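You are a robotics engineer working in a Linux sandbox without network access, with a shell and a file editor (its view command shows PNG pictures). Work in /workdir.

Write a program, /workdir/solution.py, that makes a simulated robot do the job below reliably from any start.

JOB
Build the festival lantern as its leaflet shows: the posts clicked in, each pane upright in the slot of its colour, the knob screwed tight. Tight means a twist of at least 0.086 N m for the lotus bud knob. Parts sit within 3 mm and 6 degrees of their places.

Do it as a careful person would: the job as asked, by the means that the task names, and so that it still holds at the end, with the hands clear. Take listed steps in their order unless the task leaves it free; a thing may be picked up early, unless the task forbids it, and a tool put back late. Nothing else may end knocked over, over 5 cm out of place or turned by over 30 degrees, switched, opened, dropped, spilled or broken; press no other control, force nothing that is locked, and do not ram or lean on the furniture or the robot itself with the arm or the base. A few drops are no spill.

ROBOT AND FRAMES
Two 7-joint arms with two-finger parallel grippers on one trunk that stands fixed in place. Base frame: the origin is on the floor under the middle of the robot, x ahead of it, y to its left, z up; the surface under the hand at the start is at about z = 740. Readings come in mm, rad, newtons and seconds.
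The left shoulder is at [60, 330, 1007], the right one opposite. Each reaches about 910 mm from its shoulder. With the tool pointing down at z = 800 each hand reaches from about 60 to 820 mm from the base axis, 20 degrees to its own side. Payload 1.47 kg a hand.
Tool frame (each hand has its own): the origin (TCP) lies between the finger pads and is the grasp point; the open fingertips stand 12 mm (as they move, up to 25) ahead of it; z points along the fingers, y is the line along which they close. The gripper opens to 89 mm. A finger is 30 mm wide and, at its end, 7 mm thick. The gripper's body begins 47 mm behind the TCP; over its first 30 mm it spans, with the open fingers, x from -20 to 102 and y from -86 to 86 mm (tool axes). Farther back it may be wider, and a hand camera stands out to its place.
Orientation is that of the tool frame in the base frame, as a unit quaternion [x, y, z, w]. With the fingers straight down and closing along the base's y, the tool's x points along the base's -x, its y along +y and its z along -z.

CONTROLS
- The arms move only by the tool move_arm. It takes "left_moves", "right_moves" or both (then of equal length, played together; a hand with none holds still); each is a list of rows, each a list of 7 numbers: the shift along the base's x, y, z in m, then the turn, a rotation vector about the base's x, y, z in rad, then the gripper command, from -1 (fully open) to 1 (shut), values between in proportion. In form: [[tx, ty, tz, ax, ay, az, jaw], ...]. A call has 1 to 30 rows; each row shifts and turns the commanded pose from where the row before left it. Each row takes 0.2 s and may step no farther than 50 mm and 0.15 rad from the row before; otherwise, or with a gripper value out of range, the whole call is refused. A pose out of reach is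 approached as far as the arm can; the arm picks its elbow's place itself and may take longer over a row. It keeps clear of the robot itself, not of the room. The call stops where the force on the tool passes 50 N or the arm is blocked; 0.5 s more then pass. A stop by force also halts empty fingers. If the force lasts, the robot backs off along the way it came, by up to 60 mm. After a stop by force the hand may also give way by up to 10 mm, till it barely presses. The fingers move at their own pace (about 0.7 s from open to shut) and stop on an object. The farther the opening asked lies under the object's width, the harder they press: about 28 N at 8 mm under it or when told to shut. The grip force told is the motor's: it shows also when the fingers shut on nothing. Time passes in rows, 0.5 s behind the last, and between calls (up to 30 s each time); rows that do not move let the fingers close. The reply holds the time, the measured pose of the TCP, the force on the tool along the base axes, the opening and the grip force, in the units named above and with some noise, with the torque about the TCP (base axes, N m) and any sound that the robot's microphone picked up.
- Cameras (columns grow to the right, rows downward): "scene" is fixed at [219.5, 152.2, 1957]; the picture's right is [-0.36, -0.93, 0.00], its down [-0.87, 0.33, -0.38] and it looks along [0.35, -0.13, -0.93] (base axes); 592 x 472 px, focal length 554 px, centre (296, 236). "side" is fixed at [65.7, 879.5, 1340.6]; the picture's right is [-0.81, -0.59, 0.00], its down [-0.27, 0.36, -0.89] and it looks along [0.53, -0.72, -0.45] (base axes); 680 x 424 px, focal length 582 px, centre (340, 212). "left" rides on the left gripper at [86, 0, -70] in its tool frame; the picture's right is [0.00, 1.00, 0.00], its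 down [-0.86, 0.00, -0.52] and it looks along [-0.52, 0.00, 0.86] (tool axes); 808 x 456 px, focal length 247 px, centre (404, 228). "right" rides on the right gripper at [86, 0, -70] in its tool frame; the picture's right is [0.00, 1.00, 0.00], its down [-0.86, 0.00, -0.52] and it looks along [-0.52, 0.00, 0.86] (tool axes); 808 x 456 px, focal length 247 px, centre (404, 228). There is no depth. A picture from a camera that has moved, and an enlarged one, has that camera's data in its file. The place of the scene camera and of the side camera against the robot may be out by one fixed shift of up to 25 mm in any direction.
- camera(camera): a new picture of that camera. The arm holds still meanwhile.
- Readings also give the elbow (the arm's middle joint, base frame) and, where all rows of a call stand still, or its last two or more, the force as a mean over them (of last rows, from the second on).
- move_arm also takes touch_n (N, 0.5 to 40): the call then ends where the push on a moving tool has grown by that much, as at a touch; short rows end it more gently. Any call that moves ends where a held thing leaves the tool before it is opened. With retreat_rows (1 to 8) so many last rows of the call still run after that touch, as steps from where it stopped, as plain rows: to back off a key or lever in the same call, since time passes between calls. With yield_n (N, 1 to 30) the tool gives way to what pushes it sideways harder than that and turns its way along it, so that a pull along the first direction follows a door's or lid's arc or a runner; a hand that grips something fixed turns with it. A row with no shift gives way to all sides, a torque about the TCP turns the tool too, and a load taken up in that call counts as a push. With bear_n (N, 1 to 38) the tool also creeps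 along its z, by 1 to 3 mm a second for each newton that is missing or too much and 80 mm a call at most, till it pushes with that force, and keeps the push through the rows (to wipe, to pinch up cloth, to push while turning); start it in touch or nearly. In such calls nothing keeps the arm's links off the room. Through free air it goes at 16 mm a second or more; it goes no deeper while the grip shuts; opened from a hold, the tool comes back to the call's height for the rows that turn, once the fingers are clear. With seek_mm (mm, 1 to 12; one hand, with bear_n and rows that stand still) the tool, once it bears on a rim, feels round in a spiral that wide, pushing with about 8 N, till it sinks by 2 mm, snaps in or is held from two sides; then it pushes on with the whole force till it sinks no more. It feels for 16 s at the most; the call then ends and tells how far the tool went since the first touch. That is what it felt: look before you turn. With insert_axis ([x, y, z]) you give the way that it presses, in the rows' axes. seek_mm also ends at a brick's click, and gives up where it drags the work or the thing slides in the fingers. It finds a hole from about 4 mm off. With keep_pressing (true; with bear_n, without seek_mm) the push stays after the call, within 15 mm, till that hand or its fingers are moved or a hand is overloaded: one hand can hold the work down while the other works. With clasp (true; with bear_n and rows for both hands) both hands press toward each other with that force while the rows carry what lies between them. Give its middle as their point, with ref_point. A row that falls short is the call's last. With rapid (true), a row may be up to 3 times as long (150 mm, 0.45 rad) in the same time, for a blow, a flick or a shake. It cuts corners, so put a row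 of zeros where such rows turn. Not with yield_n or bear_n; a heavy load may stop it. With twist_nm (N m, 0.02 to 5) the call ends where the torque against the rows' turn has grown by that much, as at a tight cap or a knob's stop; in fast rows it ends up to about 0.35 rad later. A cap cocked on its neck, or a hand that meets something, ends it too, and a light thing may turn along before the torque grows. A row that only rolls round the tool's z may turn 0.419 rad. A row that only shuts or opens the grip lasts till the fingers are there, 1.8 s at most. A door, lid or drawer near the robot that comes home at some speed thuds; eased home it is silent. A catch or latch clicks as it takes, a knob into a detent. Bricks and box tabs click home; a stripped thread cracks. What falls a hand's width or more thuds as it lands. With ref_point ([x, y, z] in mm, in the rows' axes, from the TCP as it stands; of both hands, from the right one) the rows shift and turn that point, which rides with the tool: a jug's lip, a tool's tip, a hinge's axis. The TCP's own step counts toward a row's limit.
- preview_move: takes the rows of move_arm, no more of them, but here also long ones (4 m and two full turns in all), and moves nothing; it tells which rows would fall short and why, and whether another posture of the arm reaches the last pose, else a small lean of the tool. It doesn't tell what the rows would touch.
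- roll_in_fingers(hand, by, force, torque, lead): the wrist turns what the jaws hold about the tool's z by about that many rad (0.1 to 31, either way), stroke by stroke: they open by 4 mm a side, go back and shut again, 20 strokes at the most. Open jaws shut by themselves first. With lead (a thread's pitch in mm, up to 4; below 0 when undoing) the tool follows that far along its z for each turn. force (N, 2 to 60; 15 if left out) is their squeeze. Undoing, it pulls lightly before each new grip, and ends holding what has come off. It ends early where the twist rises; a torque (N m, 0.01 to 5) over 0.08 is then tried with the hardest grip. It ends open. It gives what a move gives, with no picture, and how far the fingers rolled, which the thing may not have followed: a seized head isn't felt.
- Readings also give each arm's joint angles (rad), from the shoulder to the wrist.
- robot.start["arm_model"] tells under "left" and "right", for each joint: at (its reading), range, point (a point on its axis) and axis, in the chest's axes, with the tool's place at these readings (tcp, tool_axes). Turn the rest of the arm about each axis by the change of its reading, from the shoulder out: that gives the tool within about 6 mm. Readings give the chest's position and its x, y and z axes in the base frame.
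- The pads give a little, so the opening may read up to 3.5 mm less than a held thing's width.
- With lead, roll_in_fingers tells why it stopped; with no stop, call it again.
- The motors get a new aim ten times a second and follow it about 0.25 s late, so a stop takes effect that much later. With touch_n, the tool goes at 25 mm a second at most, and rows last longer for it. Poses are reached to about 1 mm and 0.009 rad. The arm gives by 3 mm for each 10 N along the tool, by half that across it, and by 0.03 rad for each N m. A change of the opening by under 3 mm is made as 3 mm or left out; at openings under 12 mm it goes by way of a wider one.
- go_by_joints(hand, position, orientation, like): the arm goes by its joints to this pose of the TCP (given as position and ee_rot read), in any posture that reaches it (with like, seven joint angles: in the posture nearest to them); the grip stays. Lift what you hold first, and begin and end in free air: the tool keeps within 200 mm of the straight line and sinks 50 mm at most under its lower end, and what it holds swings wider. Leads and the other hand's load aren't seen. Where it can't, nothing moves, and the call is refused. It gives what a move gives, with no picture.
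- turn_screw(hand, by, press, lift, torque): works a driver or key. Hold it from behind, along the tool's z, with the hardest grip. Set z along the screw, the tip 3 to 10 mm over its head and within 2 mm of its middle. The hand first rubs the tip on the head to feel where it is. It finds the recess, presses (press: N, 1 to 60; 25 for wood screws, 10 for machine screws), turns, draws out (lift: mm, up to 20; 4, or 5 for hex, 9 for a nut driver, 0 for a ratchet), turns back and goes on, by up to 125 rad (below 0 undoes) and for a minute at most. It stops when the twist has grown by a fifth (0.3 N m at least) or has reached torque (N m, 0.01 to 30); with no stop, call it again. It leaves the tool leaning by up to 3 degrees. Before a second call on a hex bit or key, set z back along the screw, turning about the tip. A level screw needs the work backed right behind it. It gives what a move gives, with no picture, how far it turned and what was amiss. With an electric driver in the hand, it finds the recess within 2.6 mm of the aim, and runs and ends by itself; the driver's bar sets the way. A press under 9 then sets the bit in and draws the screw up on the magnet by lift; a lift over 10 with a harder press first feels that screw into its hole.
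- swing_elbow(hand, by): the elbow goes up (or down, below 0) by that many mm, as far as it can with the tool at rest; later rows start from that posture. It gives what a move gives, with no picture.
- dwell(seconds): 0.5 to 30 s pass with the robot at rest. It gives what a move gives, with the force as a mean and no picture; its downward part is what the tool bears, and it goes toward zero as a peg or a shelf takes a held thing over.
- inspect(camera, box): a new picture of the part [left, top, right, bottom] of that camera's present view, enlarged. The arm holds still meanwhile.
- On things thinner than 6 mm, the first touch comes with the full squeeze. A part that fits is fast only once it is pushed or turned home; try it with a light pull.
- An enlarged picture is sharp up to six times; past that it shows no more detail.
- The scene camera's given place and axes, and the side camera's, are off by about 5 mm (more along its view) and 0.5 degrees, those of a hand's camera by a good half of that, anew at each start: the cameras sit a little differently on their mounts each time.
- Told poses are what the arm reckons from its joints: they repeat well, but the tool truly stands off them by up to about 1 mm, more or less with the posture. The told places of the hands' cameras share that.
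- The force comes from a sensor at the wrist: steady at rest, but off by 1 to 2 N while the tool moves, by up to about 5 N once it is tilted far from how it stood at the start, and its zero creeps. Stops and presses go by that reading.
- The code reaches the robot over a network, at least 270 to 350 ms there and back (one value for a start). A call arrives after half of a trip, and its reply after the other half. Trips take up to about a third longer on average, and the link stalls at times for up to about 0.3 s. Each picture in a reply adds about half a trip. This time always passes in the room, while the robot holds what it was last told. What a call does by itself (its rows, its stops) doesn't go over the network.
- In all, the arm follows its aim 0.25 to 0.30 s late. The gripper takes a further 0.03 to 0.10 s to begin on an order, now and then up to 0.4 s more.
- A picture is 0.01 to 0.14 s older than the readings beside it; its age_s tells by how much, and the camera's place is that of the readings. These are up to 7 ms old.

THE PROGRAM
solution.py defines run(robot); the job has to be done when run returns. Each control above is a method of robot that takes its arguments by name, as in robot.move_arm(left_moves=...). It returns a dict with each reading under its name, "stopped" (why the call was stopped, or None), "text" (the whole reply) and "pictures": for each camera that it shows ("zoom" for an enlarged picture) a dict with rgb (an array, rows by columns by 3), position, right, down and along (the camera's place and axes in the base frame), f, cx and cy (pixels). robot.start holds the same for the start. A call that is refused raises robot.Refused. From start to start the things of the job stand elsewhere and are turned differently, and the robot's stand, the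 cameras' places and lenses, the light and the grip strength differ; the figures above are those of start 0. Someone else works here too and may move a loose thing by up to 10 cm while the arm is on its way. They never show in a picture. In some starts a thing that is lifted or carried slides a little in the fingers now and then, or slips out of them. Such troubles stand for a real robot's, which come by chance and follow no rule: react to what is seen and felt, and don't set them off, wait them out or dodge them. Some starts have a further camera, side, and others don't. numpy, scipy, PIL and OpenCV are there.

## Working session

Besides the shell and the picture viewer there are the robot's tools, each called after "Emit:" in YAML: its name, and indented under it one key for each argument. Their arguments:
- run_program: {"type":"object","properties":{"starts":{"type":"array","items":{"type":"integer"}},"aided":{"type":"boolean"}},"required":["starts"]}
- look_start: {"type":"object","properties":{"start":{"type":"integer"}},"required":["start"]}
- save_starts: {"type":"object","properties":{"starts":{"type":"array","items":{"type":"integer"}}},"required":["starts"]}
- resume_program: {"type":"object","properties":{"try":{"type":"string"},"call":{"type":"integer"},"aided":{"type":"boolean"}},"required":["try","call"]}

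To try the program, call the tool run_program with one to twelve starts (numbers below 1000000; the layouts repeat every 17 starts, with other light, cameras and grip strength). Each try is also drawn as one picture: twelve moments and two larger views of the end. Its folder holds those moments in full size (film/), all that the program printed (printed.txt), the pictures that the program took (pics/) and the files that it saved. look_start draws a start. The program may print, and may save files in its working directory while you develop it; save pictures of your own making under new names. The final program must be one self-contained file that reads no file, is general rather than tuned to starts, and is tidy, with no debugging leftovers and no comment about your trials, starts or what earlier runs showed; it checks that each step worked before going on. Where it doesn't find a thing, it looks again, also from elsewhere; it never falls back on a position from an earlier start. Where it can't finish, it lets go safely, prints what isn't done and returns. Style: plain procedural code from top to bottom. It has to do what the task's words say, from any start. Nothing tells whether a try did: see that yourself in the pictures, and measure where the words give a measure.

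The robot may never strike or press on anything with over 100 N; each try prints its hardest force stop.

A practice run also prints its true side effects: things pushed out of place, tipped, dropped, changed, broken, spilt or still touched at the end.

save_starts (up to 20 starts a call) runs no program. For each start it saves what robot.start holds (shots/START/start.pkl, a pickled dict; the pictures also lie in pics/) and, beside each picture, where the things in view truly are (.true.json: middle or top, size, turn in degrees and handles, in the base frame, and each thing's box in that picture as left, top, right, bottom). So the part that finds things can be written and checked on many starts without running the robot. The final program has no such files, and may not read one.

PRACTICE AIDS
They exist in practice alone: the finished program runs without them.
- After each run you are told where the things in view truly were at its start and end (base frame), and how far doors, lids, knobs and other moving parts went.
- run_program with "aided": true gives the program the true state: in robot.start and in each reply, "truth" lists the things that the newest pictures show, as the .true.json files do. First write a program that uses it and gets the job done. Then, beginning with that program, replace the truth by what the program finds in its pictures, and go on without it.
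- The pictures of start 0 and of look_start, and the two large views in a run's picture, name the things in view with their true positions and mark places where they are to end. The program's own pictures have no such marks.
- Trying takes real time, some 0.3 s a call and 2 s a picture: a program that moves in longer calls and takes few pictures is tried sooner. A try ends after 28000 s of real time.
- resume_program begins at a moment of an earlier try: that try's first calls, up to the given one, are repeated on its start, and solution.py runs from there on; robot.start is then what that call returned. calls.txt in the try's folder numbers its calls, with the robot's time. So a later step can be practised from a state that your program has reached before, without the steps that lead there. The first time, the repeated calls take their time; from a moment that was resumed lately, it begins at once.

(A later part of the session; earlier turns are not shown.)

```bash
cd /workdir; cat src/80_handle.py
```

```text
# ---------------------------------------------------------------- taking things

def find_again(root, hand, view):
    """Fits a loose thing in a close view; if it is not there, looks for it round about."""
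    if view is not None:
        there = settle_on(root, view, [root["pose"]], 10, 0.08)
        if there and evidence(firm_family(root), [view])[0] > 0.75 or settle_anyhow(root, view):
            return True
    for camera in (hand, *fixed_cameras()):
        if find(root, photo(camera), middle_of(root), 150):
            return True
    for member in family(root):
        member["lost"] = True
    return False


def look_at(thing, hand):
    """Measures a thing from the hand that waits by it. False if it is no longer about there."""
    root, before = root_of(thing), middle_of(thing)
    view = photo(hand, room_round([thing], 20 if root is thing else 45))
    if thing["host"] in HANDS:
        return view is not None and fit_held(thing, [view, photo(thing["host"])], [], 2)
    if view and is_askew(thing):
        fit([view], [afloat(thing, 1.5)])
    elif not find_again(root, hand, view) or view is None:
        return False
    if norm(middle_of(thing) - before) > 12:
        return False
    for rider in riders(root["name"]):
        if rider["kind"] == thing["kind"] and norm(rider["pose"][0] - thing["pose"][0]) < 45:
            find_lean(rider, [view])
    if root is not thing:
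        fit([view], [in_holder(thing)], (3, 2, 1.5, 1.0, 0.7))
    elif thing["kind"] == "pane" and not is_askew(thing):
        tell_top(thing, [view])
    if not borne_out([thing], [view]):
        thing.update(host=None, lost=True)
    level_out(root)
    return not thing["lost"]


def centred(pose, thing, grip):
    """A thing's pose in the tool frame after the fingers have shut on it."""
    point = carry(pose, carry(grip["pose"], vec(0, 0, 12)))
    closing = pose[1] @ grip["pose"][1][:, 1]
    if thing["kind"] in ("pane", "base"):
        rotation = align(closing, vec(0, 1, 0))
    else:
        rotation = align(pose[1][:, 2], unit(pose[1][:, 2] * (1, 0, 1)))
    return shifted(pivoted(pose, rotation, point), -point[1] * vec(0, 1, 0))


def let_go(hand, opening):
    """Opens the fingers and draws them back."""
    for thing in riders(hand):
        thing["host"] = None
    set_opening(hand, opening)
    return go(hand, backed(tool_pose(hand)))


def grasp(thing, hand, grip, angle):
    """Goes to a thing, looks at it and shuts the fingers on it. False if they hold nothing."""
    on_thing = compose((vec(0, 0, 0), spin(angle)), grip["pose"])
    STATE["opening"][hand] = grip["opening"]
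    if not ((thing["host"] in HANDS or park(other_hand(hand)))
            and travel(hand, backed(compose(thing["pose"], on_thing)))
            and not thing["lost"] and look_at(thing, hand)):
        return False
    tool = compose(thing["pose"], on_thing)
    if off_goal(hand, backed(tool)) > 25 \
            or hand_gap(obstacles(hand, family(thing)), tool, grip["opening"]) < 0.7:
        return False
    free = force_on(hand)
    if go_exactly(hand, backed(tool, BACK - 5), 1.5) and go(hand, tool, touch_n=5) \
            and go_exactly(hand, tool, touch_n=5) and norm(force_on(hand) - free) < 4:
        set_opening(hand, max(grip["width"] - (5 if thing["kind"] == "drum" else 9), 0))
        if is_gripped(hand, grip):
            planned = thing["pose"][0], thing["pose"][1] @ spin(angle)
            in_hand = centred(compose(invert(tool_pose(hand)), planned), thing, grip)
            thing.update({"host": hand, "lost": False, "grip": grip,
                          "in hand": (in_hand[0], in_hand[1] @ spin(-angle))})
            return True
    let_go(hand, grip["opening"])
    return False


def take(thing, hand, grip, angle):
    """Grasps a thing and draws it out from under anything and up, till it and the hand are free."""
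    host, rise = thing["host"], rise_of(thing)
    if not grasp(thing, hand, grip, angle):
        return False
    start, tree, poses = STATE["aim"][hand], obstacles(hand, family(thing)), []
    if host is None:
        shift = next((shift for shift in ways_out(thing) if not shift.any() or all(
            hand_gap(tree, shifted(start, share * shift + 2 * UP), grip["width"]) > 2
            for share in (0.25, 0.5, 0.75, 1))), 0 * UP)
        load = skin_of([thing]) + shift
        rise = next((rise for rise in range(12, 200, 10) if load_gap(tree, load + rise * UP) > 8
                     and hand_gap(tree, shifted(start, shift + rise * UP), grip["width"]) > 8), 200)
        poses = straight(start, shifted(start, shift + 2 * UP), 5) if shift.any() else []
    if not (play(hand, poses, touch_n=6) and go(hand, shifted(tool_pose(hand), rise * UP), touch_n=6)
            ) and thing["host"] == hand:
        play(hand, straight(STATE["aim"][hand], start))
        let_go(hand, grip["opening"])
        thing.update(host=host, lost=host is None)
    return thing["host"] == hand


def shove(thing):
    """Pushes a fallen thing along with the shut fingers, to where it is easier to take."""
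    plan = plan_shove(thing)
    if plan is None:
        return
    hand, tool, shift = plan
    STATE["opening"][hand] = 0
    if not (park(other_hand(hand)) and travel(hand, backed(tool))):
        return
    if go_exactly(hand, backed(tool, 15)) and go(hand, tool, touch_n=4):
        play(hand, straight(STATE["aim"][hand], shifted(STATE["aim"][hand], shift), 5), touch_n=4)
        set_pose(thing, shifted(thing["pose"], (tool_pose(hand)[0] - tool[0]) * (0.8, 0.8, 0)))
    go(hand, backed(tool_pose(hand)))
    thing["lost"] = True


def pass_over(thing, station):
    """Passes the held thing from hand to hand till it is held by a grip that serves at a station."""
    tried = []
    for _ in range(5):
        giver, held, plan = thing["host"], thing["grip"], plan_passing(thing, station, tried)
        if plan is None:
            return False
        (meeting, grip, angle), taker = plan, other_hand(giver)
        tried.append(meeting)
        if park(taker) and travel(giver, meeting) and thing["host"] == giver \
                and grasp(thing, taker, grip, angle):
            let_go(giver, held["opening"])
            park(giver)
        if thing["host"] not in HANDS:
            return False
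        if thing["host"] == taker and grip["places"] and abs(grip["tilt"]) <= station["steepest"]:
            return True
    return False


def lay_down(thing):
    """Lowers the held thing, however it is held, onto a free part of the table and lets go."""
    hand = thing["host"]
    park(other_hand(hand))
    for spot in free_spots(hand, thing):
        axes = tool_axes(heading(spot - shoulder(hand)[:2]))
        below = max(carry(thing["in hand"], thing["shape"]["skin"])[:, 2].max(), 25)
        if travel(hand, (vec(*spot, TABLE + below + 25), axes)):
            break
    aim = STATE["aim"][hand]
    play(hand, straight(aim, (vec(*aim[0][:2], TABLE + 20), aim[1]), 10), touch_n=3)
    let_go(hand, thing["grip"]["opening"] + 10)
    thing["lost"] = True


# ---------------------------------------------------------------- watching a joint

def height_over(thing, station):
    return thing["pose"][0][2] - seat_pose(station)[0][2]


def joint_of(station):
    """Points that enclose the place where a thing meets its seat."""
    reach = (-station["size"], station["size"])
    return seat_pose(station)[0] + grid(reach, reach, (-8, 8)) + station["mouth"] * UP


def watch(hand, thing, station):
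    """Takes the free hand to where its camera best shows the held thing go into its seat.

    The holding hand's camera can't tell well how the thing lies between the pads."""
    seat, held = seat_pose(station)[0], tool_pose(thing["host"])
    cloud, height = obstacles(hand).data, height_over(thing, station)
    tree = cKDTree(np.vstack([cloud, cloud - height * UP, cloud + BACK * UP]))
    skin = skin_of([thing])
    skin = np.r_[skin[thinned(len(skin), 30)], joint_of(station) + height * UP]
    lens, others, ranked = lens_of(hand), known_things(family(thing)), []
    for pose, awkward in viewpoints(hand, seat, tree, (230, 320), (930, 1020, 1110), (0.45, 0.85)):
        view = lens_at(lens, pose)
        seen = in_sight(view, np.r_[skin, skin - height * UP], others).reshape(2, -1).mean(1)
        ray = middle_of(thing) - height * UP - view["told"][0]
        merit = seen[0] * (0.3 + seen[1]) * (0.4 + abs(unit(ray) @ held[1][:, 1]))
        if seen[0] > 0.4:
            tried = sum(norm(pose[0] - spot) < 120 for spot in station["poor views"])
            ranked.append((norm(ray) / 1500 + 0.4 * awkward + 0.5 * tried - merit, pose))
    return go_and_look(hand, ranked, tree)


def in_fingers(thing, play):
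    """A held thing, free to slide and turn on the pads, as fit takes it."""
    twist = 3 if thing["kind"] in ("frame", "roof") else 1
    return thing, pivot_of(thing), freedom(play * vec(1.5, 0.3, 1.5), play * vec(0.5, 2.5, twist),
                                           tool_pose(thing["host"])[1])


def find_twist(thing, views):
    """Turns a six-sided thing that is held by its hub as the views show it best."""
    if thing["shape"]["fold"] == 6:
        turns = np.outer(span(30 * DEG, DEG), thing["pose"][1][:, 2])
        scores = sum(sweep(thing, view, np.zeros((1, 3)), turns, 2.0, 150, 250) for view in views)
        set_pose(thing, pivoted(thing["pose"], turn(turns[scores.argmax()]), pivot_of(thing)))


def fit_held(thing, views, roots, sideways):
    """Fits a held thing along with things on the table. False if the views don't bear it out.

    The last so many views show it from the side; only they can tell if it slid in the fingers."""
    start, fits = thing["pose"], []
    for slid in (False, True) if sideways else (False,):
        set_pose(thing, start)
        if slid:
            find_twist(thing, views)
            search(thing, views[-sideways:], 28, 0.6)
        fit(views, [in_fingers(thing, 1.0 if sideways else 0.1)]
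            + [resting(root, 2.0) for root in roots])
        fits.append((merit_of(thing, views) - 0.03 * slid, [view["error"] for view in views],
                     [member["pose"] for member in (thing, *roots)]))
    _, errors, poses = max(fits, key=lambda row: row[0])
    for view, error in zip(views, errors):
        view["error"] = error
    for member, pose in zip((thing, *roots), poses):
        set_pose(member, pose)
    if not matches(thing, views):
        set_pose(thing, start)
        return False
    sunk = start[0][2] - thing["pose"][0][2]
    common = sum(TABLE - root["pose"][0][2] for root in roots)
    set_pose(thing, shifted(thing["pose"], (sunk if abs(sunk - common) < 1.2 else common) * UP))
    thing["in hand"] = compose(invert(tool_pose(thing["host"])), thing["pose"])
    return True


def look_at_joint(thing, station, watchers):
    """Measures the held thing and what it goes into, in the same pictures. False if either is
    not as it should be."""
    hand, root = thing["host"], root_of(THINGS[station["host"]])
    own = [view for view in (photo(hand), photo(hand, joint_of(station))) if view]
    across = [photo(camera, np.r_[room_round([thing], 35), joint_of(station)])
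              for camera in watchers]
    views = own + [view for view in across if view]
    set_pose(root, at_rest(root, root["pose"]))
    start = root["pose"]
    held = fit_held(thing, views, [root], len(views) - len(own))
    if watchers and not matches(root, views):
        set_pose(root, start)
        search(root, views, 8, 0.05)
        held = fit_held(thing, views, [root], len(views) - len(own))
    pose, stands = root["pose"], matches(root, views)
    if not stands:
        stands = find_again(root, hand, None) and norm(root["pose"][0] - pose[0]) < 1.5
        if stands:
            set_pose(root, pose)
    level_out(root)
    return held and stands


def matches(thing, views):
    """Whether each view that shows enough of a thing has its edges where they should be."""
    found = [evidence(firm_family(thing), [view]) for view in views]
    return all(count < 40 or edges > 0.6 for edges, _, count in found)


# ---------------------------------------------------------------- joining things

def tool_over(thing, station, angle, height):
    """The tool's pose that has the held thing so high over its seat."""
    position, axes = seat_pose(station)
    return compose((position + height * UP, axes @ spin(angle)), invert(thing["in hand"]))


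def off_line(thing, station, goal):
    """How far aside the held thing's joint is from where it would be with the tool at the goal."""
    joint = seat_pose(station)[0] + (height_over(thing, station) + station["foot"]) * UP
    change = compose(goal, invert(tool_pose(thing["host"])))
    twist = abs(turn_of(change[1])[2]) * station["size"] if thing["shape"]["fold"] else 0
    return norm((carry(change, joint) - joint)[:2]) + 0.5 * twist


def enter(thing, station, angle, aside, free):
    """Eases the held thing into the mouth of its seat in small steps, each of which also
    corrects it sideways. False if it meets the rim."""
    hand, entry, height = thing["host"], station["entry"], height_over(thing, station)
    for step in range(20):
        goal = shifted(tool_over(thing, station, angle, height), aside)
        waiting = 0.6 < height - entry < 3.2 and step < 10 and off_line(thing, station, goal) > 0.35
        down = 0.3 if waiting else min(2.0, max(1.3, height - entry - 2.5))
        go(hand, shifted(eased(hand, goal), -down * UP))
        if thing["host"] != hand:
            return False
        height = height_over(thing, station)
        if height < max(entry - 3, station["short"]) or (force_on(hand) - free)[2] > 2.5:
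            break
    return height < max(entry - 2, station["short"])


def lower(thing, station):
    """Lowers the held thing till it meets something, and harder if it sticks on the way in.
    False if it does not get to its seat."""
    hand = thing["host"]
    for push in (3, 5, 8):
        drop, aim = height_over(thing, station) + 8, STATE["aim"][hand]
        play(hand, straight(aim, shifted(aim, -drop * UP), 2.0), touch_n=push)
        if thing["host"] != hand or height_over(thing, station) < station["short"]:
            return thing["host"] == hand
    return False


def insert(thing, station, angle):
    """Brings the held thing down from over its seat and in. Where it meets the rim, it is
    lifted and tried a little aside, best the way that the rim pushed it."""
    hand, aside = thing["host"], 0 * UP
    go_exactly(hand, tool_over(thing, station, angle, height_over(thing, station)), 1.5)
    free = force_on(hand)
    if not (go(hand, tool_over(thing, station, angle, station["entry"] + 7), touch_n=5)
            and thing["host"] == hand and look_at_joint(thing, station, [])):
        return False
    for guess in ring_of(1.0, 0, 5)[[0, 2, 4, 1, 3]]:
        if enter(thing, station, angle, aside, free):
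            return lower(thing, station)
        push = (force_on(hand) - free) * (1, 1, 0)
        aside = aside + 0.8 * unit(push) if norm(push) > 1 else seat_pose(station)[1] @ guess
        go(hand, shifted(tool_pose(hand), 4 * UP))
        if thing["host"] != hand or norm(force_on(hand) - free) > 3:
            break
    return False


def join(thing, station, angle, watchers):
    """Measures the held thing over its seat and lowers it in. The knob goes only a little way
    down its stud, so it is looked at once more."""
    seat = seat_pose(station)[0]
    if not (look_at_joint(thing, station, watchers) and norm(seat_pose(station)[0] - seat) < 12
            and insert(thing, station, angle)):
        return False
    return thing["kind"] != "knob" or (look_at_joint(thing, station, watchers)
                                       and height_over(thing, station) < station["short"])


def put(thing, station, angle):
    """Carries the held thing to a station and lowers it in. It is still held when this ends."""
    hand = thing["host"]
    for _ in range(3):
        grip = dict(thing["grip"], pose=invert(thing["in hand"]))
        cost, better = best_stance(hand, obstacles(hand, family(thing), parked=True), thing,
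                                   seat_pose(station), station["rise"], grip)
        angle = better if cost < math.inf else angle
        if not (park(other_hand(hand)) and thing["host"] == hand
                and travel(hand, tool_over(thing, station, angle, station["rise"]))
                and thing["host"] == hand):
            return False
        if station["host"] is None:
            return lower(thing, station)
        watcher = other_hand(hand)
        watchers = [watcher] if watch(watcher, thing, station) else fixed_cameras()
        if thing["host"] == hand and join(thing, station, angle, watchers):
            return True
        if thing["host"] != hand:
            return False
        station["poor views"].append(tool_pose(watcher)[0])
        go(hand, shifted(tool_pose(hand),
                         max(station["rise"] - height_over(thing, station), 0) * UP))
        if thing["host"] != hand or THINGS[station["host"]]["lost"]:
            return False
    return False


def press(post, station):
    """Pushes the held post straight down, a little harder each time, till it clicks."""
    hand = post["host"]
    (position, axes), aim, free = tool_pose(hand), STATE["aim"][hand], force_on(hand)[2]
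    clicked = False
    for _ in range(25):
        push = force_on(hand)[2] - free
        if clicked or push > 45.5 or post["host"] != hand:
            break
        down = min(4.0, (47 - push) / 1.5)
        moved = go(hand, (vec(*position[:2], tool_pose(hand)[0][2] - down), axes))
        clicked = "snap" in STATE["text"] or "click" in STATE["text"]
        if not moved:
            return clicked
    play(hand, straight(STATE["aim"][hand], (vec(*aim[0][:2], tool_pose(hand)[0][2]), aim[1])))
    return clicked


def check_seat(thing, station):
    """Whether the hands' cameras show a thing at a station, where one of the hands just had it."""
    hands = sorted(HANDS, key=lambda hand: norm(tool_pose(hand)[0] - middle_of(thing)))
    views = [view for view in (photo(hand, room_round([thing], 45)) for hand in hands) if view]
    return fit_seated(thing, station, views)


def roll(hand, by):
    """Rolls the knob along its thread by so many rad, or till it resists; then True."""
    note(STATE["robot"].roll_in_fingers(hand=hand, by=by, force=15, torque=TWIST if by > 0 else 1,
                                        lead=math.copysign(1, by)))
    STATE["aim"][hand] = tool_pose(hand)
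    return "torque asked" in str(STATE["stopped"])


def screw(knob, station):
    """Turns the held knob down its thread till it is tight on the roof. After a short first
    stroke the hand lets go and sets itself true to the knob."""
    hand = knob["host"]
    by, over_knob = 0.8, tool_pose(hand)[0][2] - knob["pose"][0][2]
    for _ in range(9):
        tight = roll(hand, by) and by > 0
        set_opening(hand, knob["grip"]["opening"])
        if not check_seat(knob, station):
            return False
        if tight and height_over(knob, station) < 2:
            return True
        by, axes = -min(by / 2, 7) if tight else 20, tool_pose(hand)[1]
        go_exactly(hand, (knob["pose"][0] + over_knob * UP, align(axes[:, 2], -UP) @ axes),
                   touch_n=5)
    return False


def stand_free(pane, hand):
    """Opens the fingers round a pane, at first only a little. It has play in its slot and may
    tip; then it is taken again and set down a little to the other side."""
    home, aside = tool_pose(hand), 0.0
    across = home[1][:, 1]
    for tries_left in range(11, -1, -1):
        for opening in (10.5, 17):
            STATE["opening"][hand] = opening
            stand_still(hand, 6)
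        views = [photo(hand, room_round([pane], 10))]
        find_lean(pane, views)
        fit(views, [in_holder(pane)])
        lean = pane["pose"][1][:, 2] @ across
        if abs(lean) < 1.4 * DEG or not tries_left:
            break
        aside = np.clip(aside - math.copysign(0.3, lean), -0.6, 0.6)
        set_opening(hand, 0)
        for rise in (2.0, -0.3):
            go(hand, shifted(home, aside * across + rise * UP))


def is_at(thing, station):
    return not thing["lost"] and thing["station"] is station and thing["host"] == station["host"]


def sits_at(thing, station):
    """Whether a thing is known to sit right in a station's seat; a pane may yet lean there."""
    off = norm(thing["pose"][0] - seat_pose(station)[0])
    return is_at(thing, station) and (off < 4 if thing["kind"] == "pane"
                                      else off < 2.5 and lean_of(thing) < 4.5 * DEG)


def take_hold(thing, station):
    """Grasps a thing where it is, by a grip that suits its station. Gives the hand, or None."""
    here = make_station(None, thing["pose"], 0, 0, 0, steepest=station["steepest"])
    cost, *hop = best_hop(thing, here, here, {}, grips_of(thing["kind"]))
    if cost == math.inf:
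        return None
    if grasp(thing, *hop[:3]):
        return hop[0]
    thing["failures"].append((hop[0], hop[1]["cost"]))
    return None


def release(thing, station, hand):
    """Lets go of a thing at its station and checks with both cameras that it sits right."""
    thing.update(host=station["host"], station=station, lost=False)
    if thing["kind"] == "pane" and station["host"] == "base":
        stand_free(thing, hand)
    let_go(hand, max(thing["grip"]["opening"], STATE["opening"][hand]))
    if station["host"] is None:
        set_pose(thing, at_rest(thing, thing["pose"]))
        return look_at(thing, hand) and is_upright(thing["pose"]) == is_upright(station["seat"])
    return check_seat(thing, station) and sits_at(thing, station)


def straighten(pane):
    """Takes a pane that leans against a rail of its slot and sets it upright."""
    hand = take_hold(pane, pane["station"])
    if hand:
        foot, axes = pane["pose"]
        go_exactly(hand, pivoted(tool_pose(hand), align(axes[:, 2], UP), foot), touch_n=8)
        release(pane, pane["station"], hand)
```

```bash
cd /workdir; sed -n 116,345p runs/028_start14/log.txt | grep -v "scene\|refresh\|> \(find_again\|let_go\)" | sed 's/ T \[[^]]*\]//; s/  */ /g' | cut -c1-130 | awk 'NR<45 || NR>110'
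```

```text
> stand_knob
 > bring knob [@None @None @None @None]
 > find_lost
 < find_lost True 
 > plan_move knob [@None @None @None @None]
 < plan_move [@None right grip-30/26.6 3.14 1.90] 
 > take knob right grip-30/26.6 3.14
 > grasp knob right grip-30/26.6 3.14
 > travel right [326.2 304.8 804.4]
 #41 t107 r30 [ 634.1 -116.4 933.7] F [ 0.2 -0.2 -0.4] w 41.2 0.1 
 #42 t111 r23 [406.9 249.4 871.7] F [ 0.3 -0.4 -0.5] w 41.2 0.1 right hand out of reach, approached as far as the arm can: row 16 
 #43 t113 r3 [405.9 249.8 872.4] F [ 0. 0.1 -0.2] w 41.2 0.0 right hand out of reach, approached as far as the arm can: row 1 (row
 #44 t114 r3 [405.9 249.8 872.4] F [ 0. 0. -0.2] w 41.2 0.0 right hand out of reach, approached as far as the arm can: row 1 (row 
 #45 t115 r3 [406. 249.7 872.4] F [ 0. 0. -0.2] w 41.2 0.0 right hand out of reach, approached as far as the arm can: row 1 (row 1
 < travel False 
 < grasp False 
 < take False 
 > find_lost
 < find_lost True 
 > plan_move knob [@None @None @None @None]
 < plan_move [@None right grip-30/26.6 3.14 1.90] 
 > take knob right grip-30/26.6 3.14
 > grasp knob right grip-30/26.6 3.14
 > travel right [326.2 304.8 804.4]
 #47 t120 r10 [ 564.9 140.6 1007.2] F [ 0.1 0. -0.2] w 41.2 0.0 
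 #48 t122 r9 [406.5 249.2 872.7] F [-0.2 -0.2 -0.1] w 41.2 0.0 right hand out of reach, approached as far as the arm can: row 7 (r
 #49 t123 r3 [406.6 249. 872.9] F [-0.1 -0.3 -0.1] w 41.2 0.1 right hand out of reach, approached as far as the arm can: row 1 (ro
 #50 t124 r3 [406.6 249. 872.8] F [-0.1 -0.2 0. ] w 41.2 0.1 right hand out of reach, approached as far as the arm can: row 1 (row
 < travel False 
 < grasp False 
 < take False 
 > find_lost
 < find_lost True 
 > plan_move knob [@None @None @None @None]
 < plan_move [@None right grip-30/26.6 3.14 1.90] 
 > take knob right grip-30/26.6 3.14
 > grasp knob right grip-30/26.6 3.14
 > travel right [326.2 304.8 804.4]
 #52 t129 r10 [ 566.1 138.5 1009.1] F [-0.4 -0.2 -0.2] w 41.2 0.1 
 #53 t132 r9 [406.2 249.6 872.8] F [-0.1 -0.3 0. ] w 41.2 0.0 right hand out of reach, approached as far as the arm can: row 7 (ro
 #54 t133 r3 [406.7 249.3 872.3] F [-0.1 -0.3 -0.1] w 41.2 0.0 right hand out of reach, approached as far as the arm can: row 1 (r
 #55 t134 r3 [406.7 249.3 872.4] F [ 0. -0.3 0. ] w 41.2 0.1 right hand out of reach, approached as far as the arm can: row 1 (row
 < travel False 
 < grasp False 
 < take True 
 > put knob @None 2.36
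 > travel left [ 423.4 -275.9 804.4]
 #86 t207 l29 [ 424.9 -275.6 802.5] F [-0.1 0. 0.1] w 26.0 20.4 
 #87 t208 l1 [ 423. -275.3 804.7] F [0. 0.2 0.2] w 26.0 20.5 
 < travel True 
 > lower knob @None
 #88 t213 l20 {'touch_n': 3} [ 423.1 -275.4 769.9] F [ 0. -0.2 0.6] w 26.0 20.5 stopped in row 20 (left hand): the force on the to
 < lower True 
 < put True 
 > release knob @None left
 #89 t214 l1 [ 423.2 -275.3 769.8] F [0.2 0.1 0.5] w 41.6 0.1 
 #90 t216 l2 [ 398.3 -254.4 825.4] F [ 0.2 0.1 -0.3] w 41.6 0.1 
 < let_go True 
 > look_at knob left
 fit [82] left knob [ 436.2 -284.3 739.2] yaw -34.9 z [-0. 0.] moved [ 0.7 -0.5 -0.8] 0.0deg ev 0.99 0.84 195
 < find_again True 
 < look_at True 
 < release True 
 < bring True (10s)
< stand_knob True (10s)
CHECKPOINT 91 bring lamp
> bring lamp [@base]
 > find_lost
 < find_lost True 
 > plan_move lamp [@base]
 < plan_move [@base right grip45/30 0.85 0.13] 
 > take lamp right grip45/30 0.85
 > grasp lamp right grip45/30 0.85
 #93 t226 l30 [638.9 363.7 966.1] F [ 0.3 0. -0.3] w 41.6 0.0 
 #94 t232 l22 [ 419.9 700.1 1038.9] F [0. 0.1 0. ] w 41.6 0.1 
 #95 t234 go_by_joints l0 [ 420. 700.6 1039.9] F [-0.2 0. 0.3] w 41.6 0.0 
 > travel right [469.4 187.8 824.5]
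 #96 t241 r30 [594.4 5.4 895.9] F [ 0.4 -0.3 0.1] w 45.2 0.2 
 #97 t244 r10 [470. 188.2 823.5] F [0.2 0. 0.2] w 45.2 0.0 
 < travel True 
 > look_at lamp right
 fit [92] right lamp [501.1 222.6 740.3] yaw -0.0 z [ 0. -0.] moved [ 0.2 -0.2 0.3] 0.0deg ev 0.99 0.65 156
 < find_again True 
 < look_at True 
 #99 t246 r1 [471.5 188.1 821.3] F [-0.1 -0.2 0. ] w 45.2 0.0 
 #100 t249 r2 {'touch_n': 5} [499.9 221.3 777.8] F [0.2 0.2 0.2] w 45.2 0.0 
 #101 t251 r1 [499.9 221.3 778.3] F [0.1 0.2 0.1] w 29.3 21.8 
 < grasp True 
 #102 t253 r1 {'touch_n': 6} [499.6 221.7 791.1] F [ 0.2 0. -0.3] w 29.3 21.9 
 < take True 
 > put lamp @base 0.13
 > travel right [669. 49.3 822.3]
 #103 t258 r18 [669. 49. 821.6] F [0.3 0.1 0. ] w 29.3 22.0 
 < travel True 
 > watch left lamp @base
 > travel left [689.2 369.8 930. ]
 #104 t263 l16 [689.1 369.4 930.3] F [-0.1 -0.4 0.3] w 88.7 0.0 
 < travel True 
 < watch True 
 > join lamp @base 5.56 [left]
 > look_at_joint lamp @base [left]
 fit [93, 94, 95] right lamp [671.3 49.9 784.1] yaw -16.8 z [-0.1 0.2] moved [ 0.4 -0. 0.8] 0.3deg ev 0.96 0.58 440
 fit [93, 94, 95] right base [671.4 49.5 740.6] yaw 24.7 z [0. 0.] moved [ 0.9 -0.8 0.6] 0.1deg ev 0.90 0.68 1084
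 fit [96, 97, 98] right lamp [671.3 49.8 784.2] yaw -16.8 z [-0. 0.2] moved [1.4 0.6 0.2] 1.4deg ev 0.96 0.58 439
 fit [96, 97, 98] right base [671.4 49.4 740.7] yaw 24.7 z [0.1 0. ] moved [ 0. -0. 0.1] 0.0deg ev 0.91 0.68 1083
 < look_at_joint True 
 > insert lamp @base 5.56
```

```bash
cd /workdir; cat src/60_move.py src/55_survey.py
```

```text
# ---------------------------------------------------------------- moving

def is_gripped(hand, grip):
    """Whether the fingers press on something about as wide as the grip has it."""
    width = STATE[hand + "_width"]
    return STATE[hand + "_grasp_force"] > 3 and max(grip["width"] - 5, 1) < width < grip["width"] + 4


def still_holds(hand, grip):
    """Whether something still keeps the fingers from the opening asked."""
    return STATE["opening"][hand] + 1.2 < STATE[hand + "_width"] < grip["width"] + 4


def note(reply):
    """Takes in a reply's readings; what a hand holds goes along with it, unless it slipped out."""
    STATE.update({key: value for key, value in reply.items() if key != "pictures"})
    for hand in HANDS:
        for thing in riders(hand):
            set_pose(thing, compose(tool_pose(hand), thing["in hand"]))
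            if not still_holds(hand, thing["grip"]):
                thing.update(host=None, lost=True)


def force_on(hand):
    return vec(*STATE[hand + "_contact_force"])


def play(hand, poses, **options):
    """Leads the hand's aim through the poses, a row for each. False if it was stopped."""
    jaw = float(np.clip(1 - 2 * STATE["opening"][hand] / OPEN, -1, 1))
    for first in range(0, len(poses), 30):
        rows = []
        for position, axes in poses[first:first + 30]:
            aim = STATE["aim"][hand]
            rows.append([*((position - aim[0]) / 1000).tolist(),
                         *turn_of(axes @ aim[1].T).round(6).tolist(), jaw])
            STATE["aim"][hand] = position, axes
        try:
            note(STATE["robot"].move_arm(**{hand + "_moves": rows}, **options))
        except STATE["robot"].Refused:
            STATE["stopped"] = "refused"
        if STATE["stopped"]:
            STATE["aim"][hand] = tool_pose(hand)
            return False
    return True


def stand_still(hand, rows=1, **options):
    return play(hand, [STATE["aim"][hand]] * rows, **options)


def set_opening(hand, width):
    STATE["opening"][hand] = width
    stand_still(hand)


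def straight(start, end, step=40.0):
    """Poses along the straight way between two poses that are turned much alike."""
    rotation = turn_of(end[1] @ start[1].T)
    count = int(max(norm(end[0] - start[0]) / step, norm(rotation) / 0.12)) + 1
    return [(start[0] + t * (end[0] - start[0]), turn(t * rotation) @ start[1])
            for t in np.arange(1, count + 1) / count]


def swept(hand, start, end, step):
    """Poses between any two. The hand goes round the shoulder, and the tool's lean and roll
    change apart, so that neither shoulder nor wrist flips."""
    ends = []
    for pose in (start, end):
        bearing, lean, roll = split_axes(hand, pose)
        ends.append(np.r_[(pose[0] - shoulder(hand)) @ spin(bearing), bearing, lean, roll])
    change = ends[1] - ends[0]
    length = norm(change[:3]) + abs(change[3]) * max(norm(end[:2]) for end in ends)
    angle = abs(change[3] + change[7]) + norm(change[4:7]) * (1 + 0.5 * abs(change[3]))
    count = int(max(length, 330 * angle, 165 * abs(change[7])) / step) + 1
    return [(shoulder(hand) + spin(p[3]) @ p[:3], spin(p[3]) @ turn(p[4:7]) @ tool_axes(p[7]))
            for p in ends[0] + np.outer(np.arange(1, count + 1) / count, change)]


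def go(hand, goal, **options):
    """A short straight move, steered by where the hand really is."""
    now, aim = tool_pose(hand), STATE["aim"][hand]
    end = aim[0] + goal[0] - now[0], goal[1] @ now[1].T @ aim[1]
    return play(hand, straight(aim, end), **options)


def off_goal(hand, goal):
    """How far the hand is from a pose, with its turn taken at an arm of 100 mm."""
    now = tool_pose(hand)
    return max(norm(now[0] - goal[0]), 100 * norm(turn_of(now[1] @ goal[1].T)))


def eased(hand, goal):
    """A goal drawn a little toward the hand: the joints stick, so full corrections overshoot."""
    error = goal[0] - tool_pose(hand)[0]
    return shifted(goal, -np.clip(0.6 * error, -0.35, 0.35))


def go_exactly(hand, goal, within=0.8, **options):
    for _ in range(3):
        if off_goal(hand, goal) > within and not go(hand, eased(hand, goal), **options):
            return False
    return off_goal(hand, goal) < 3


def clearances(hand, tree, poses, width, load):
    """The room round hand, arm and load at each pose; far below zero where it is out of reach."""
    joints, strain = postures(hand, poses)
    if strain.max() > 1.03:
        return np.full(len(poses), -99.0)
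    gaps = arm_gaps(tree, hand, joints)
    for k, pose in enumerate(poses):
        gaps[k] = min(gaps[k], hand_gap(tree, pose, width), *table_gaps(pose, width))
        if len(load):
            points = carry(pose, load)
            gaps[k] = min(gaps[k], load_gap(tree, points), points[:, 2].min() - TABLE)
    return gaps


def raised(hand, pose, height, by_leaning):
    """The pose lifted to a height and, to stay in reach there, drawn in or leant outward."""
    pose = shifted(pose, max(height - pose[0][2], 0) * UP)
    outward = spin(split_axes(hand, pose)[0]) @ vec(1, 0, 0)
    options = [(pose[0], turn(0.08 * k * np.cross(outward, UP)) @ pose[1]) if by_leaning
               else shifted(pose, -15 * k * outward) for k in range(12)]
    return options[np.argmin(np.maximum(postures(hand, options)[1], 0.85))]


def detours(hand, start, goal):
    """Lists of poses to pass on the way: none, ever higher ones, then ones behind or beside."""
    yield []
    for height, by_leaning in itertools.product(range(860, 1200, 45), (False, True)):
        if height > min(start[0][2], goal[0][2]) + 15:
            yield [raised(hand, pose, height, by_leaning) for pose in (start, goal)]
    for back, aside, pose in itertools.product((60, 0, 120), (200, 0), (goal, start)):
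        stops = [backed(pose, back), shifted(backed(pose, back), vec(0, SIDE[hand] * aside, 0))]
        yield stops[::-1] if pose is goal else stops


def plan_route(hand, goal):
    """The poses to pass on a clear way to the goal, the lowest such way; None without one."""
    start, best = tool_pose(hand), (0.0, None)
    held = [member for thing in riders(hand) for member in family(thing)]
    load = carry(invert(start), skin_of(held))
    load, tree = load[thinned(len(load), 500)], obstacles(hand, held)
    width = STATE[hand + "_width"] if held else STATE["opening"][hand]
    at_ends = [max(clearances(hand, tree, [pose], width, load)[0], 1) for pose in (start, goal)]
    for stops in detours(hand, start, goal):
        stops = [start, *stops, goal]
        poses = [pose for a, b in zip(stops, stops[1:]) for pose in swept(hand, a, b, 14)]
        positions = np.array([pose[0] for pose in poses])
        wanted = np.min([0.75 * gap + 0.12 * norm(positions - end[0])
                         for gap, end in zip(at_ends, (start, goal))], axis=0).clip(max=22)
        share = (clearances(hand, tree, poses, width, load) / wanted).min()
        if share >= 1:
            return stops[1:]
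        best = max(best, (share, stops[1:]), key=lambda pair: pair[0])
    return best[1] if best[0] > 0.4 else None


def follow_route(hand, goal):
    """Takes the hand to a pose by a clear way. False if it did not get there."""
    stops = plan_route(hand, goal)
    if stops is None:
        return False
    poses = []
    for start, end in zip([STATE["aim"][hand]] + stops, stops):
        poses += swept(hand, start, end, 40) + [end]
    if not play(hand, poses):
        return False
    if off_goal(hand, goal) > 4:
        STATE["aim"][hand] = tool_pose(hand)
    return go_exactly(hand, goal, 1.5)


def parking_pose(hand):
    return vec(420, SIDE[hand] * 700, 1040), tool_axes(SIDE[hand] * 0.8)


def drift(hand):
    """How far each joint is from the elbow-up posture that the plans count on."""
    return np.abs(postures(hand, [tool_pose(hand)])[0][0] - STATE[hand + "_joint angles"])


def is_wound_up(hand):
    """Whether shoulder or wrist have turned over, or the wrist is so straight that it may."""
    off = drift(hand)
    return off[0] > 0.9 or off[4] > 1.2 or STATE[hand + "_joint angles"][5] < 0.3


def park(hand):
    """Takes the hand out of the way of the other and of the cameras, and unwinds its arm."""
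    goal = parking_pose(hand)
    if off_goal(hand, goal) > 10 and not follow_route(hand, goal) and STATE["stopped"]:
        return False
    if norm(tool_pose(hand)[0] - goal[0]) < 200 and (drift(hand).max() > 0.4
                                                     or off_goal(hand, goal) > 10):
        go_by_joints(hand, goal)
    return off_goal(hand, goal) < 10


def travel(hand, goal):
    """Takes the hand to a pose, by way of its parking place where the arm must be unwound."""
    if not riders(hand) and norm(goal[0] - tool_pose(hand)[0]) > 100 and is_wound_up(hand):
        park(hand)
    if follow_route(hand, goal):
        return True
    return (not STATE["stopped"] and is_wound_up(hand) and park(hand)
            and follow_route(hand, goal))


def go_by_joints(hand, goal):
    """Brings the arm to a pose in free air, in the elbow-up posture."""
    like = postures(hand, [goal])[0][0]
    try:
        note(STATE["robot"].go_by_joints(
            hand=hand, position=goal[0].tolist(), like=like.tolist(),
            orientation=Rotation.from_matrix(goal[1]).as_quat().tolist()))
    except STATE["robot"].Refused:
        return False
    STATE["aim"][hand] = tool_pose(hand)
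    return off_goal(hand, goal) < 10


def take_stock(robot):
    """Sets up the state from the robot's start."""
    STATE.clear()
    THINGS.clear()
    draw_shapes()
    note(robot.start)
    read_arm_model(robot.start)
    STATE.update({"robot": robot, "gains": {}, "opening": dict.fromkeys(HANDS, OPEN),
                  "aim": {hand: tool_pose(hand) for hand in HANDS},
                  "mounts": dict.fromkeys(robot.start["pictures"], ORIGIN)})
    STATE["first views"] = {camera: make_view(camera, picture)
                            for camera, picture in robot.start["pictures"].items()}


# ---------------------------------------------------------------- the survey

BLOCK_HOLES = [(hole, LEVEL) for hole in grid((-40, 0, 40), (-20, 20), [5])]
RACK_SLOTS = [(vec(0, 35 * k - 87.5, 6), LEVEL) for k in range(6)]
SOCKETS = [(corner, LEVEL) for corner in ring_of(POST_RING, PLATE)]
SLOTS = [(spin((60 * k + 30) * DEG) @ vec(SLOT_RING, 0, PLATE), spin((60 * k + 120) * DEG))
         for k in range(6)]


def fixed_cameras():
    return [camera for camera in ("scene", "side") if camera in STATE["mounts"]]


def loose_things():
    return [thing for thing in THINGS.values() if thing["host"] is None]


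def list_things():
    for kind in ("leaflet", "base", "roof", "frame", "rack", "block", "drum", "lamp", "knob"):
        add_thing(kind, kind)
    for k, (hole, slot) in enumerate(zip(BLOCK_HOLES, RACK_SLOTS)):
        for kind, holder, seat in (("post", "block", hole), ("pane", "rack", slot)):
            thing = add_thing(f"{kind} {k + 1}", kind, seat, holder)
            thing["station"] = holder_station(holder, seat)


def lookouts():
    """Views to search in, one after the other: the fixed cameras, then the hands from above."""
    for camera in fixed_cameras():
        yield photo(camera)
    for hand in HANDS:
        park(hand)
    for camera in fixed_cameras():
        yield photo(camera)
    for hand in HANDS:
        for x, y in ((480, 120), (640, 120), (640, 400), (400, 400)):
            if travel(hand, (vec(x, SIDE[hand] * y, 1090), tool_axes(0, 0.5))):
                yield photo(hand)
        park(hand)


def find_lost():
    """Searches for all that is lost, from one place after another."""
    views = lookouts()
    while any(thing["lost"] for thing in loose_things()):
        view = next(views, None)
        if view is None:
            return False
        for thing in loose_things():
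            if thing["lost"]:
                find(thing, view)
    return True


def fit_seated(thing, station, views):
    """Fits a thing that should be at a station, and what carries it. False if it is not there.
    The knob may be anywhere up its thread."""
    fold, fits = thing["shape"]["fold"], []
    turned = heading((seat_pose(station)[1].T @ thing["pose"][1])[:, 0])
    turned -= wrap(turned, 2 * math.pi / fold) if fold else 0
    for gap in (0, 2, 4, 6) if thing["kind"] == "knob" else (0,):
        set_pose(thing, compose(seat_pose(station), (gap * UP, spin(turned))))
        thing.update(host=station["host"], station=station, lost=False)
        find_lean(thing, views)
        thing["host"] = None
        fit(views, [resting(root_of(THINGS[station["host"]]), 2.0), in_holder(thing)])
        fits.append((evidence([thing], views)[0], thing["pose"]))
    set_pose(thing, max(fits, key=lambda pair: pair[0])[1])
    there = borne_out([thing], views)
    thing.update(host=station["host"] if there else None, lost=not there)
    if there:
        level_out(root_of(thing))
    return there


def level_out(thing):
    """Sets a thing and its riders to the heights at which they must rest, if they are near them.
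    The arm knows heights better than pictures tell them."""
    rest = seat_pose(thing["station"]) if thing["host"] else at_rest(thing, thing["pose"])
    drop = thing["pose"][0][2] - rest[0][2]
    if abs(drop) < 1.5:
        set_pose(thing, shifted(thing["pose"], -drop * UP))
    for rider in riders(thing["name"]):
        level_out(rider)


def share_in_sight(view, things):
    """How much of what the view could show of the things is not hidden by anything else."""
    clear = dict(view, grippers={}, balls=np.zeros((0, 4)), alone=True)
    return len(edges_in_sight(view, things, 9999)[0]) / max(
        len(edges_in_sight(clear, things, 9999)[0]), 1) * in_picture(view, skin_of(things)).mean()


def refresh(reach=5.0, least=5.0):
    """Checks in the scene camera that the loose things in sight still are where they were."""
    view = photo("scene")
    for thing in loose_things():
        if thing["lost"] or is_askew(thing) or share_in_sight(view, family(thing)) < 0.7:
            continue
        before = thing["pose"]
        if not settle_on(thing, view, [before], reach, 0.03):
            close = photo("scene", room_round(family(thing), 20))
            if not (close and settle_on(thing, close, [before], reach, 0.03)):
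                find(thing, view, middle_of(thing), 140)
        if norm(thing["pose"][0] - before[0]) < least:
            set_pose(thing, before)


def sight_base(camera):
    """The base's pose as a camera shows it, free in every way, with the weights of that pose."""
    base = THINGS["base"]
    start, view = base["pose"], photo(camera, room_round([base], 30))
    if view is None or share_in_sight(view, [base]) < 0.4:
        return []
    search(base, [view], 35, 0.1)
    found, best, sighting = base["pose"], 0.0, []
    for depth in span(8 if camera in HANDS else 24, 4 if camera in HANDS else 12):
        set_pose(base, shifted(found, depth * unit(found[0] - view["told"][0])))
        spread = fit([view], [(base, base["pose"][0], freedom([15] * 3, [1.0] * 3))],
                     (3, 2.5, 1.5, 1.0, 0.7, 0.7, 0.7))
        spread += np.linalg.inv(freedom([0.4] * 3, [0.1] * 3))
        share = evidence([base], [view])[0]
        if share > best and borne_out([base], [view]):
            best, sighting = share, [(view, compose(invert(eye_of(view)), base["pose"]),
                                      np.linalg.cholesky(np.linalg.inv(spread)).T)]
    set_pose(base, start)
    return sighting


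def solve_mounts(sightings):
    """Sets how each camera really sits, so that all sightings agree on one base on the table."""
    cameras, base = list(STATE["mounts"]), THINGS["base"]
    slack = np.concatenate([[3 if camera in HANDS else 15] * 3 + [0.4 * DEG] * 3
                            for camera in cameras])

    def unpack(numbers):
        mounts = {camera: (six[:3], turn(six[3:]))
                  for camera, six in zip(cameras, (numbers[3:] * slack).reshape(-1, 6))}
        return (vec(*numbers[:2], TABLE), spin(numbers[2] * DEG)), mounts

    def misfits(numbers):
        (position, axes), mounts = unpack(numbers)
        rows = [numbers[3:]]
        for view, seen, weights in sightings:
            pose = compose(compose(view["told"], mounts[view["camera"]]), seen)
            rows.append(weights @ np.r_[pose[0] - position, turn_of(pose[1] @ axes.T)])
        return np.concatenate(rows)

    first = np.r_[base["pose"][0][:2], heading(base["pose"][1][:, 0]) / DEG, 0 * slack]
    solution = least_squares(misfits, first, loss="soft_l1", f_scale=2)
    if (np.abs(solution.fun[len(slack):]).reshape(-1, 6).max(1) > 5).sum() > 2:
        return False
    pose, STATE["mounts"] = unpack(solution.x)
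    shift = (pose[0] - base["pose"][0]) * (1, 1, 0)
    for thing in loose_things():
        set_pose(thing, shifted(thing["pose"], shift))
    set_pose(base, pose)
    return True


def calibrate():
    """Looks at the base with every camera, the hands' from several sides, to learn their mounts."""
    sightings = [sighting for camera in fixed_cameras() for sighting in sight_base(camera)]
    for hand in HANDS:
        toward = (THINGS["base"]["pose"][0] - shoulder(hand)) * (1, 1, 0)
        bearing, count = heading(toward), len(sightings)
        for lean, roll, height in ((0.1, 1.3, 205), (0.7, 0, 190), (0.1, -1.3, 205), (0, 0, 190)):
            spot = shoulder(hand) + unit(toward) * min(norm(toward) - 15, 640 + 120 * lean)
            axes = tool_axes(bearing, lean) @ spin(roll)
            if travel(hand, (vec(*spot[:2], TABLE + height), axes)):
                sightings += sight_base(hand)
        park(hand)
        if len(sightings) < count + 3:
            return False
    return solve_mounts(sightings)


def read_colours():
    """Tells the panes' colours, and the colours of the base's slots."""
    panes, rack, base = of_kind("pane"), THINGS["rack"], THINGS["base"]
    views = [photo(camera, room_round(panes, 10)) for camera in fixed_cameras()]
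    views = [view for view in views if view]
    settle_on(rack, views[0], [rack["pose"]], 8, 0.03)
    for pane in panes:
        find_lean(pane, views[:1])
    fit(views, [in_holder(pane) for pane in panes], (4, 2.5, 1.5, 1.0))
    bar = grid(range(-26, 27, 2), (-1, 0, 1), [118])
    for pane, colour in zip(panes, sort_colours([carry(p["pose"], bar) for p in panes], views)):
        pane["colour"] = colour
    view = photo("scene", room_round([base], 10))
    fit([view], [resting(base)])
    rails = grid(range(-24, 25, 2), (-5.2, 5.2), [11.8])
    patches = [carry(compose(base["pose"], slot), rails) for slot in SLOTS]
    STATE["slots"] = dict(zip(sort_colours(patches, [view]), SLOTS))


def in_holder(thing):
    """A part that stands in a hole or slot with some play, as fit takes it."""
    shifts, turns = {"pane": ([2.5, 0.7, 0.3], [1.5, 0.3, 1.2]),
                     "knob": ([1.5, 1.5, 2.0], [1.0, 1.0, 0.01]),
                     }.get(thing["kind"], ([0.7, 0.7, 0.3], [2.0, 2.0, 0.01]))
    return thing, thing["pose"][0], freedom(shifts, turns, thing["pose"][1])


def find_lean(thing, views):
    """Leans a pane in its slot, or a post in its hole, as the views show it best."""
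    foot, axes = seat_pose(thing["station"])
    if thing["kind"] == "pane":
        foot = foot + np.clip((thing["pose"][0] - foot) @ axes[:, 0], -9, 9) * axes[:, 0]
        axes = axes @ spin(0 if axes[:, 0] @ thing["pose"][1][:, 0] > 0 else math.pi)
        turns = np.outer(span(8 * DEG, 0.5 * DEG), axes[:, 0])
    elif thing["kind"] == "post" and evidence([thing], views)[0] < 0.7:
        turns = grid(span(8, 1), span(8, 1), [0]) * DEG
    else:
        return
    set_pose(thing, (foot, axes))
    scores = sum(sweep(thing, view, np.zeros((1, 3)), turns, 1.0, 200, 250) for view in views)
    set_pose(thing, (foot, turn(turns[scores.argmax()]) @ axes))


def mean_leans(panes, take_views):
    """Leans the panes as three looks show them on average, for a free pane may be rocking."""
    ups = np.zeros((len(panes), 3))
    for _ in range(3):
        views = take_views()
        fit(views, [resting(THINGS["base"], 1.5)])
        for up, pane in zip(ups, panes):
            find_lean(pane, views)
        fit(views, [resting(THINGS["base"], 0.1)] + [in_holder(pane) for pane in panes])
        ups += [pane["pose"][1][:, 2] for pane in panes]
    for up, pane in zip(ups, panes):
        foot, axes = pane["pose"]
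        set_pose(pane, (foot, align(axes[:, 2], unit(up)) @ axes))
    level_out(THINGS["base"])


def look_over_panes():
    """Measures from right above the open lantern how its panes lean. False if it can't."""
    base = THINGS["base"]
    hand = min(HANDS, key=lambda hand: norm(tool_pose(hand)[0] - base["pose"][0]))
    axes = tool_axes(heading(base["pose"][0] - shoulder(hand)), 0.54)
    STATE["opening"][hand] = OPEN
    if not (park(other_hand(hand))
            and travel(hand, (base["pose"][0] + 340 * UP - axes @ vec(86, 0, -70), axes))):
        return False
    mean_leans(of_kind("pane"), lambda: [photo(hand, room_round(family(base), 10))])
    return True


def lean_of(thing):
    return math.acos(min(thing["pose"][1][2, 2], 1))


def survey():
    """Finds everything and learns how the cameras sit."""
    list_things()
    for _ in range(3):
        if not find_lost():
            return False
        if calibrate():
            refresh(12, 0)
            read_colours()
            return True
        for thing in THINGS.values():
            thing["lost"] = True
    return False
```

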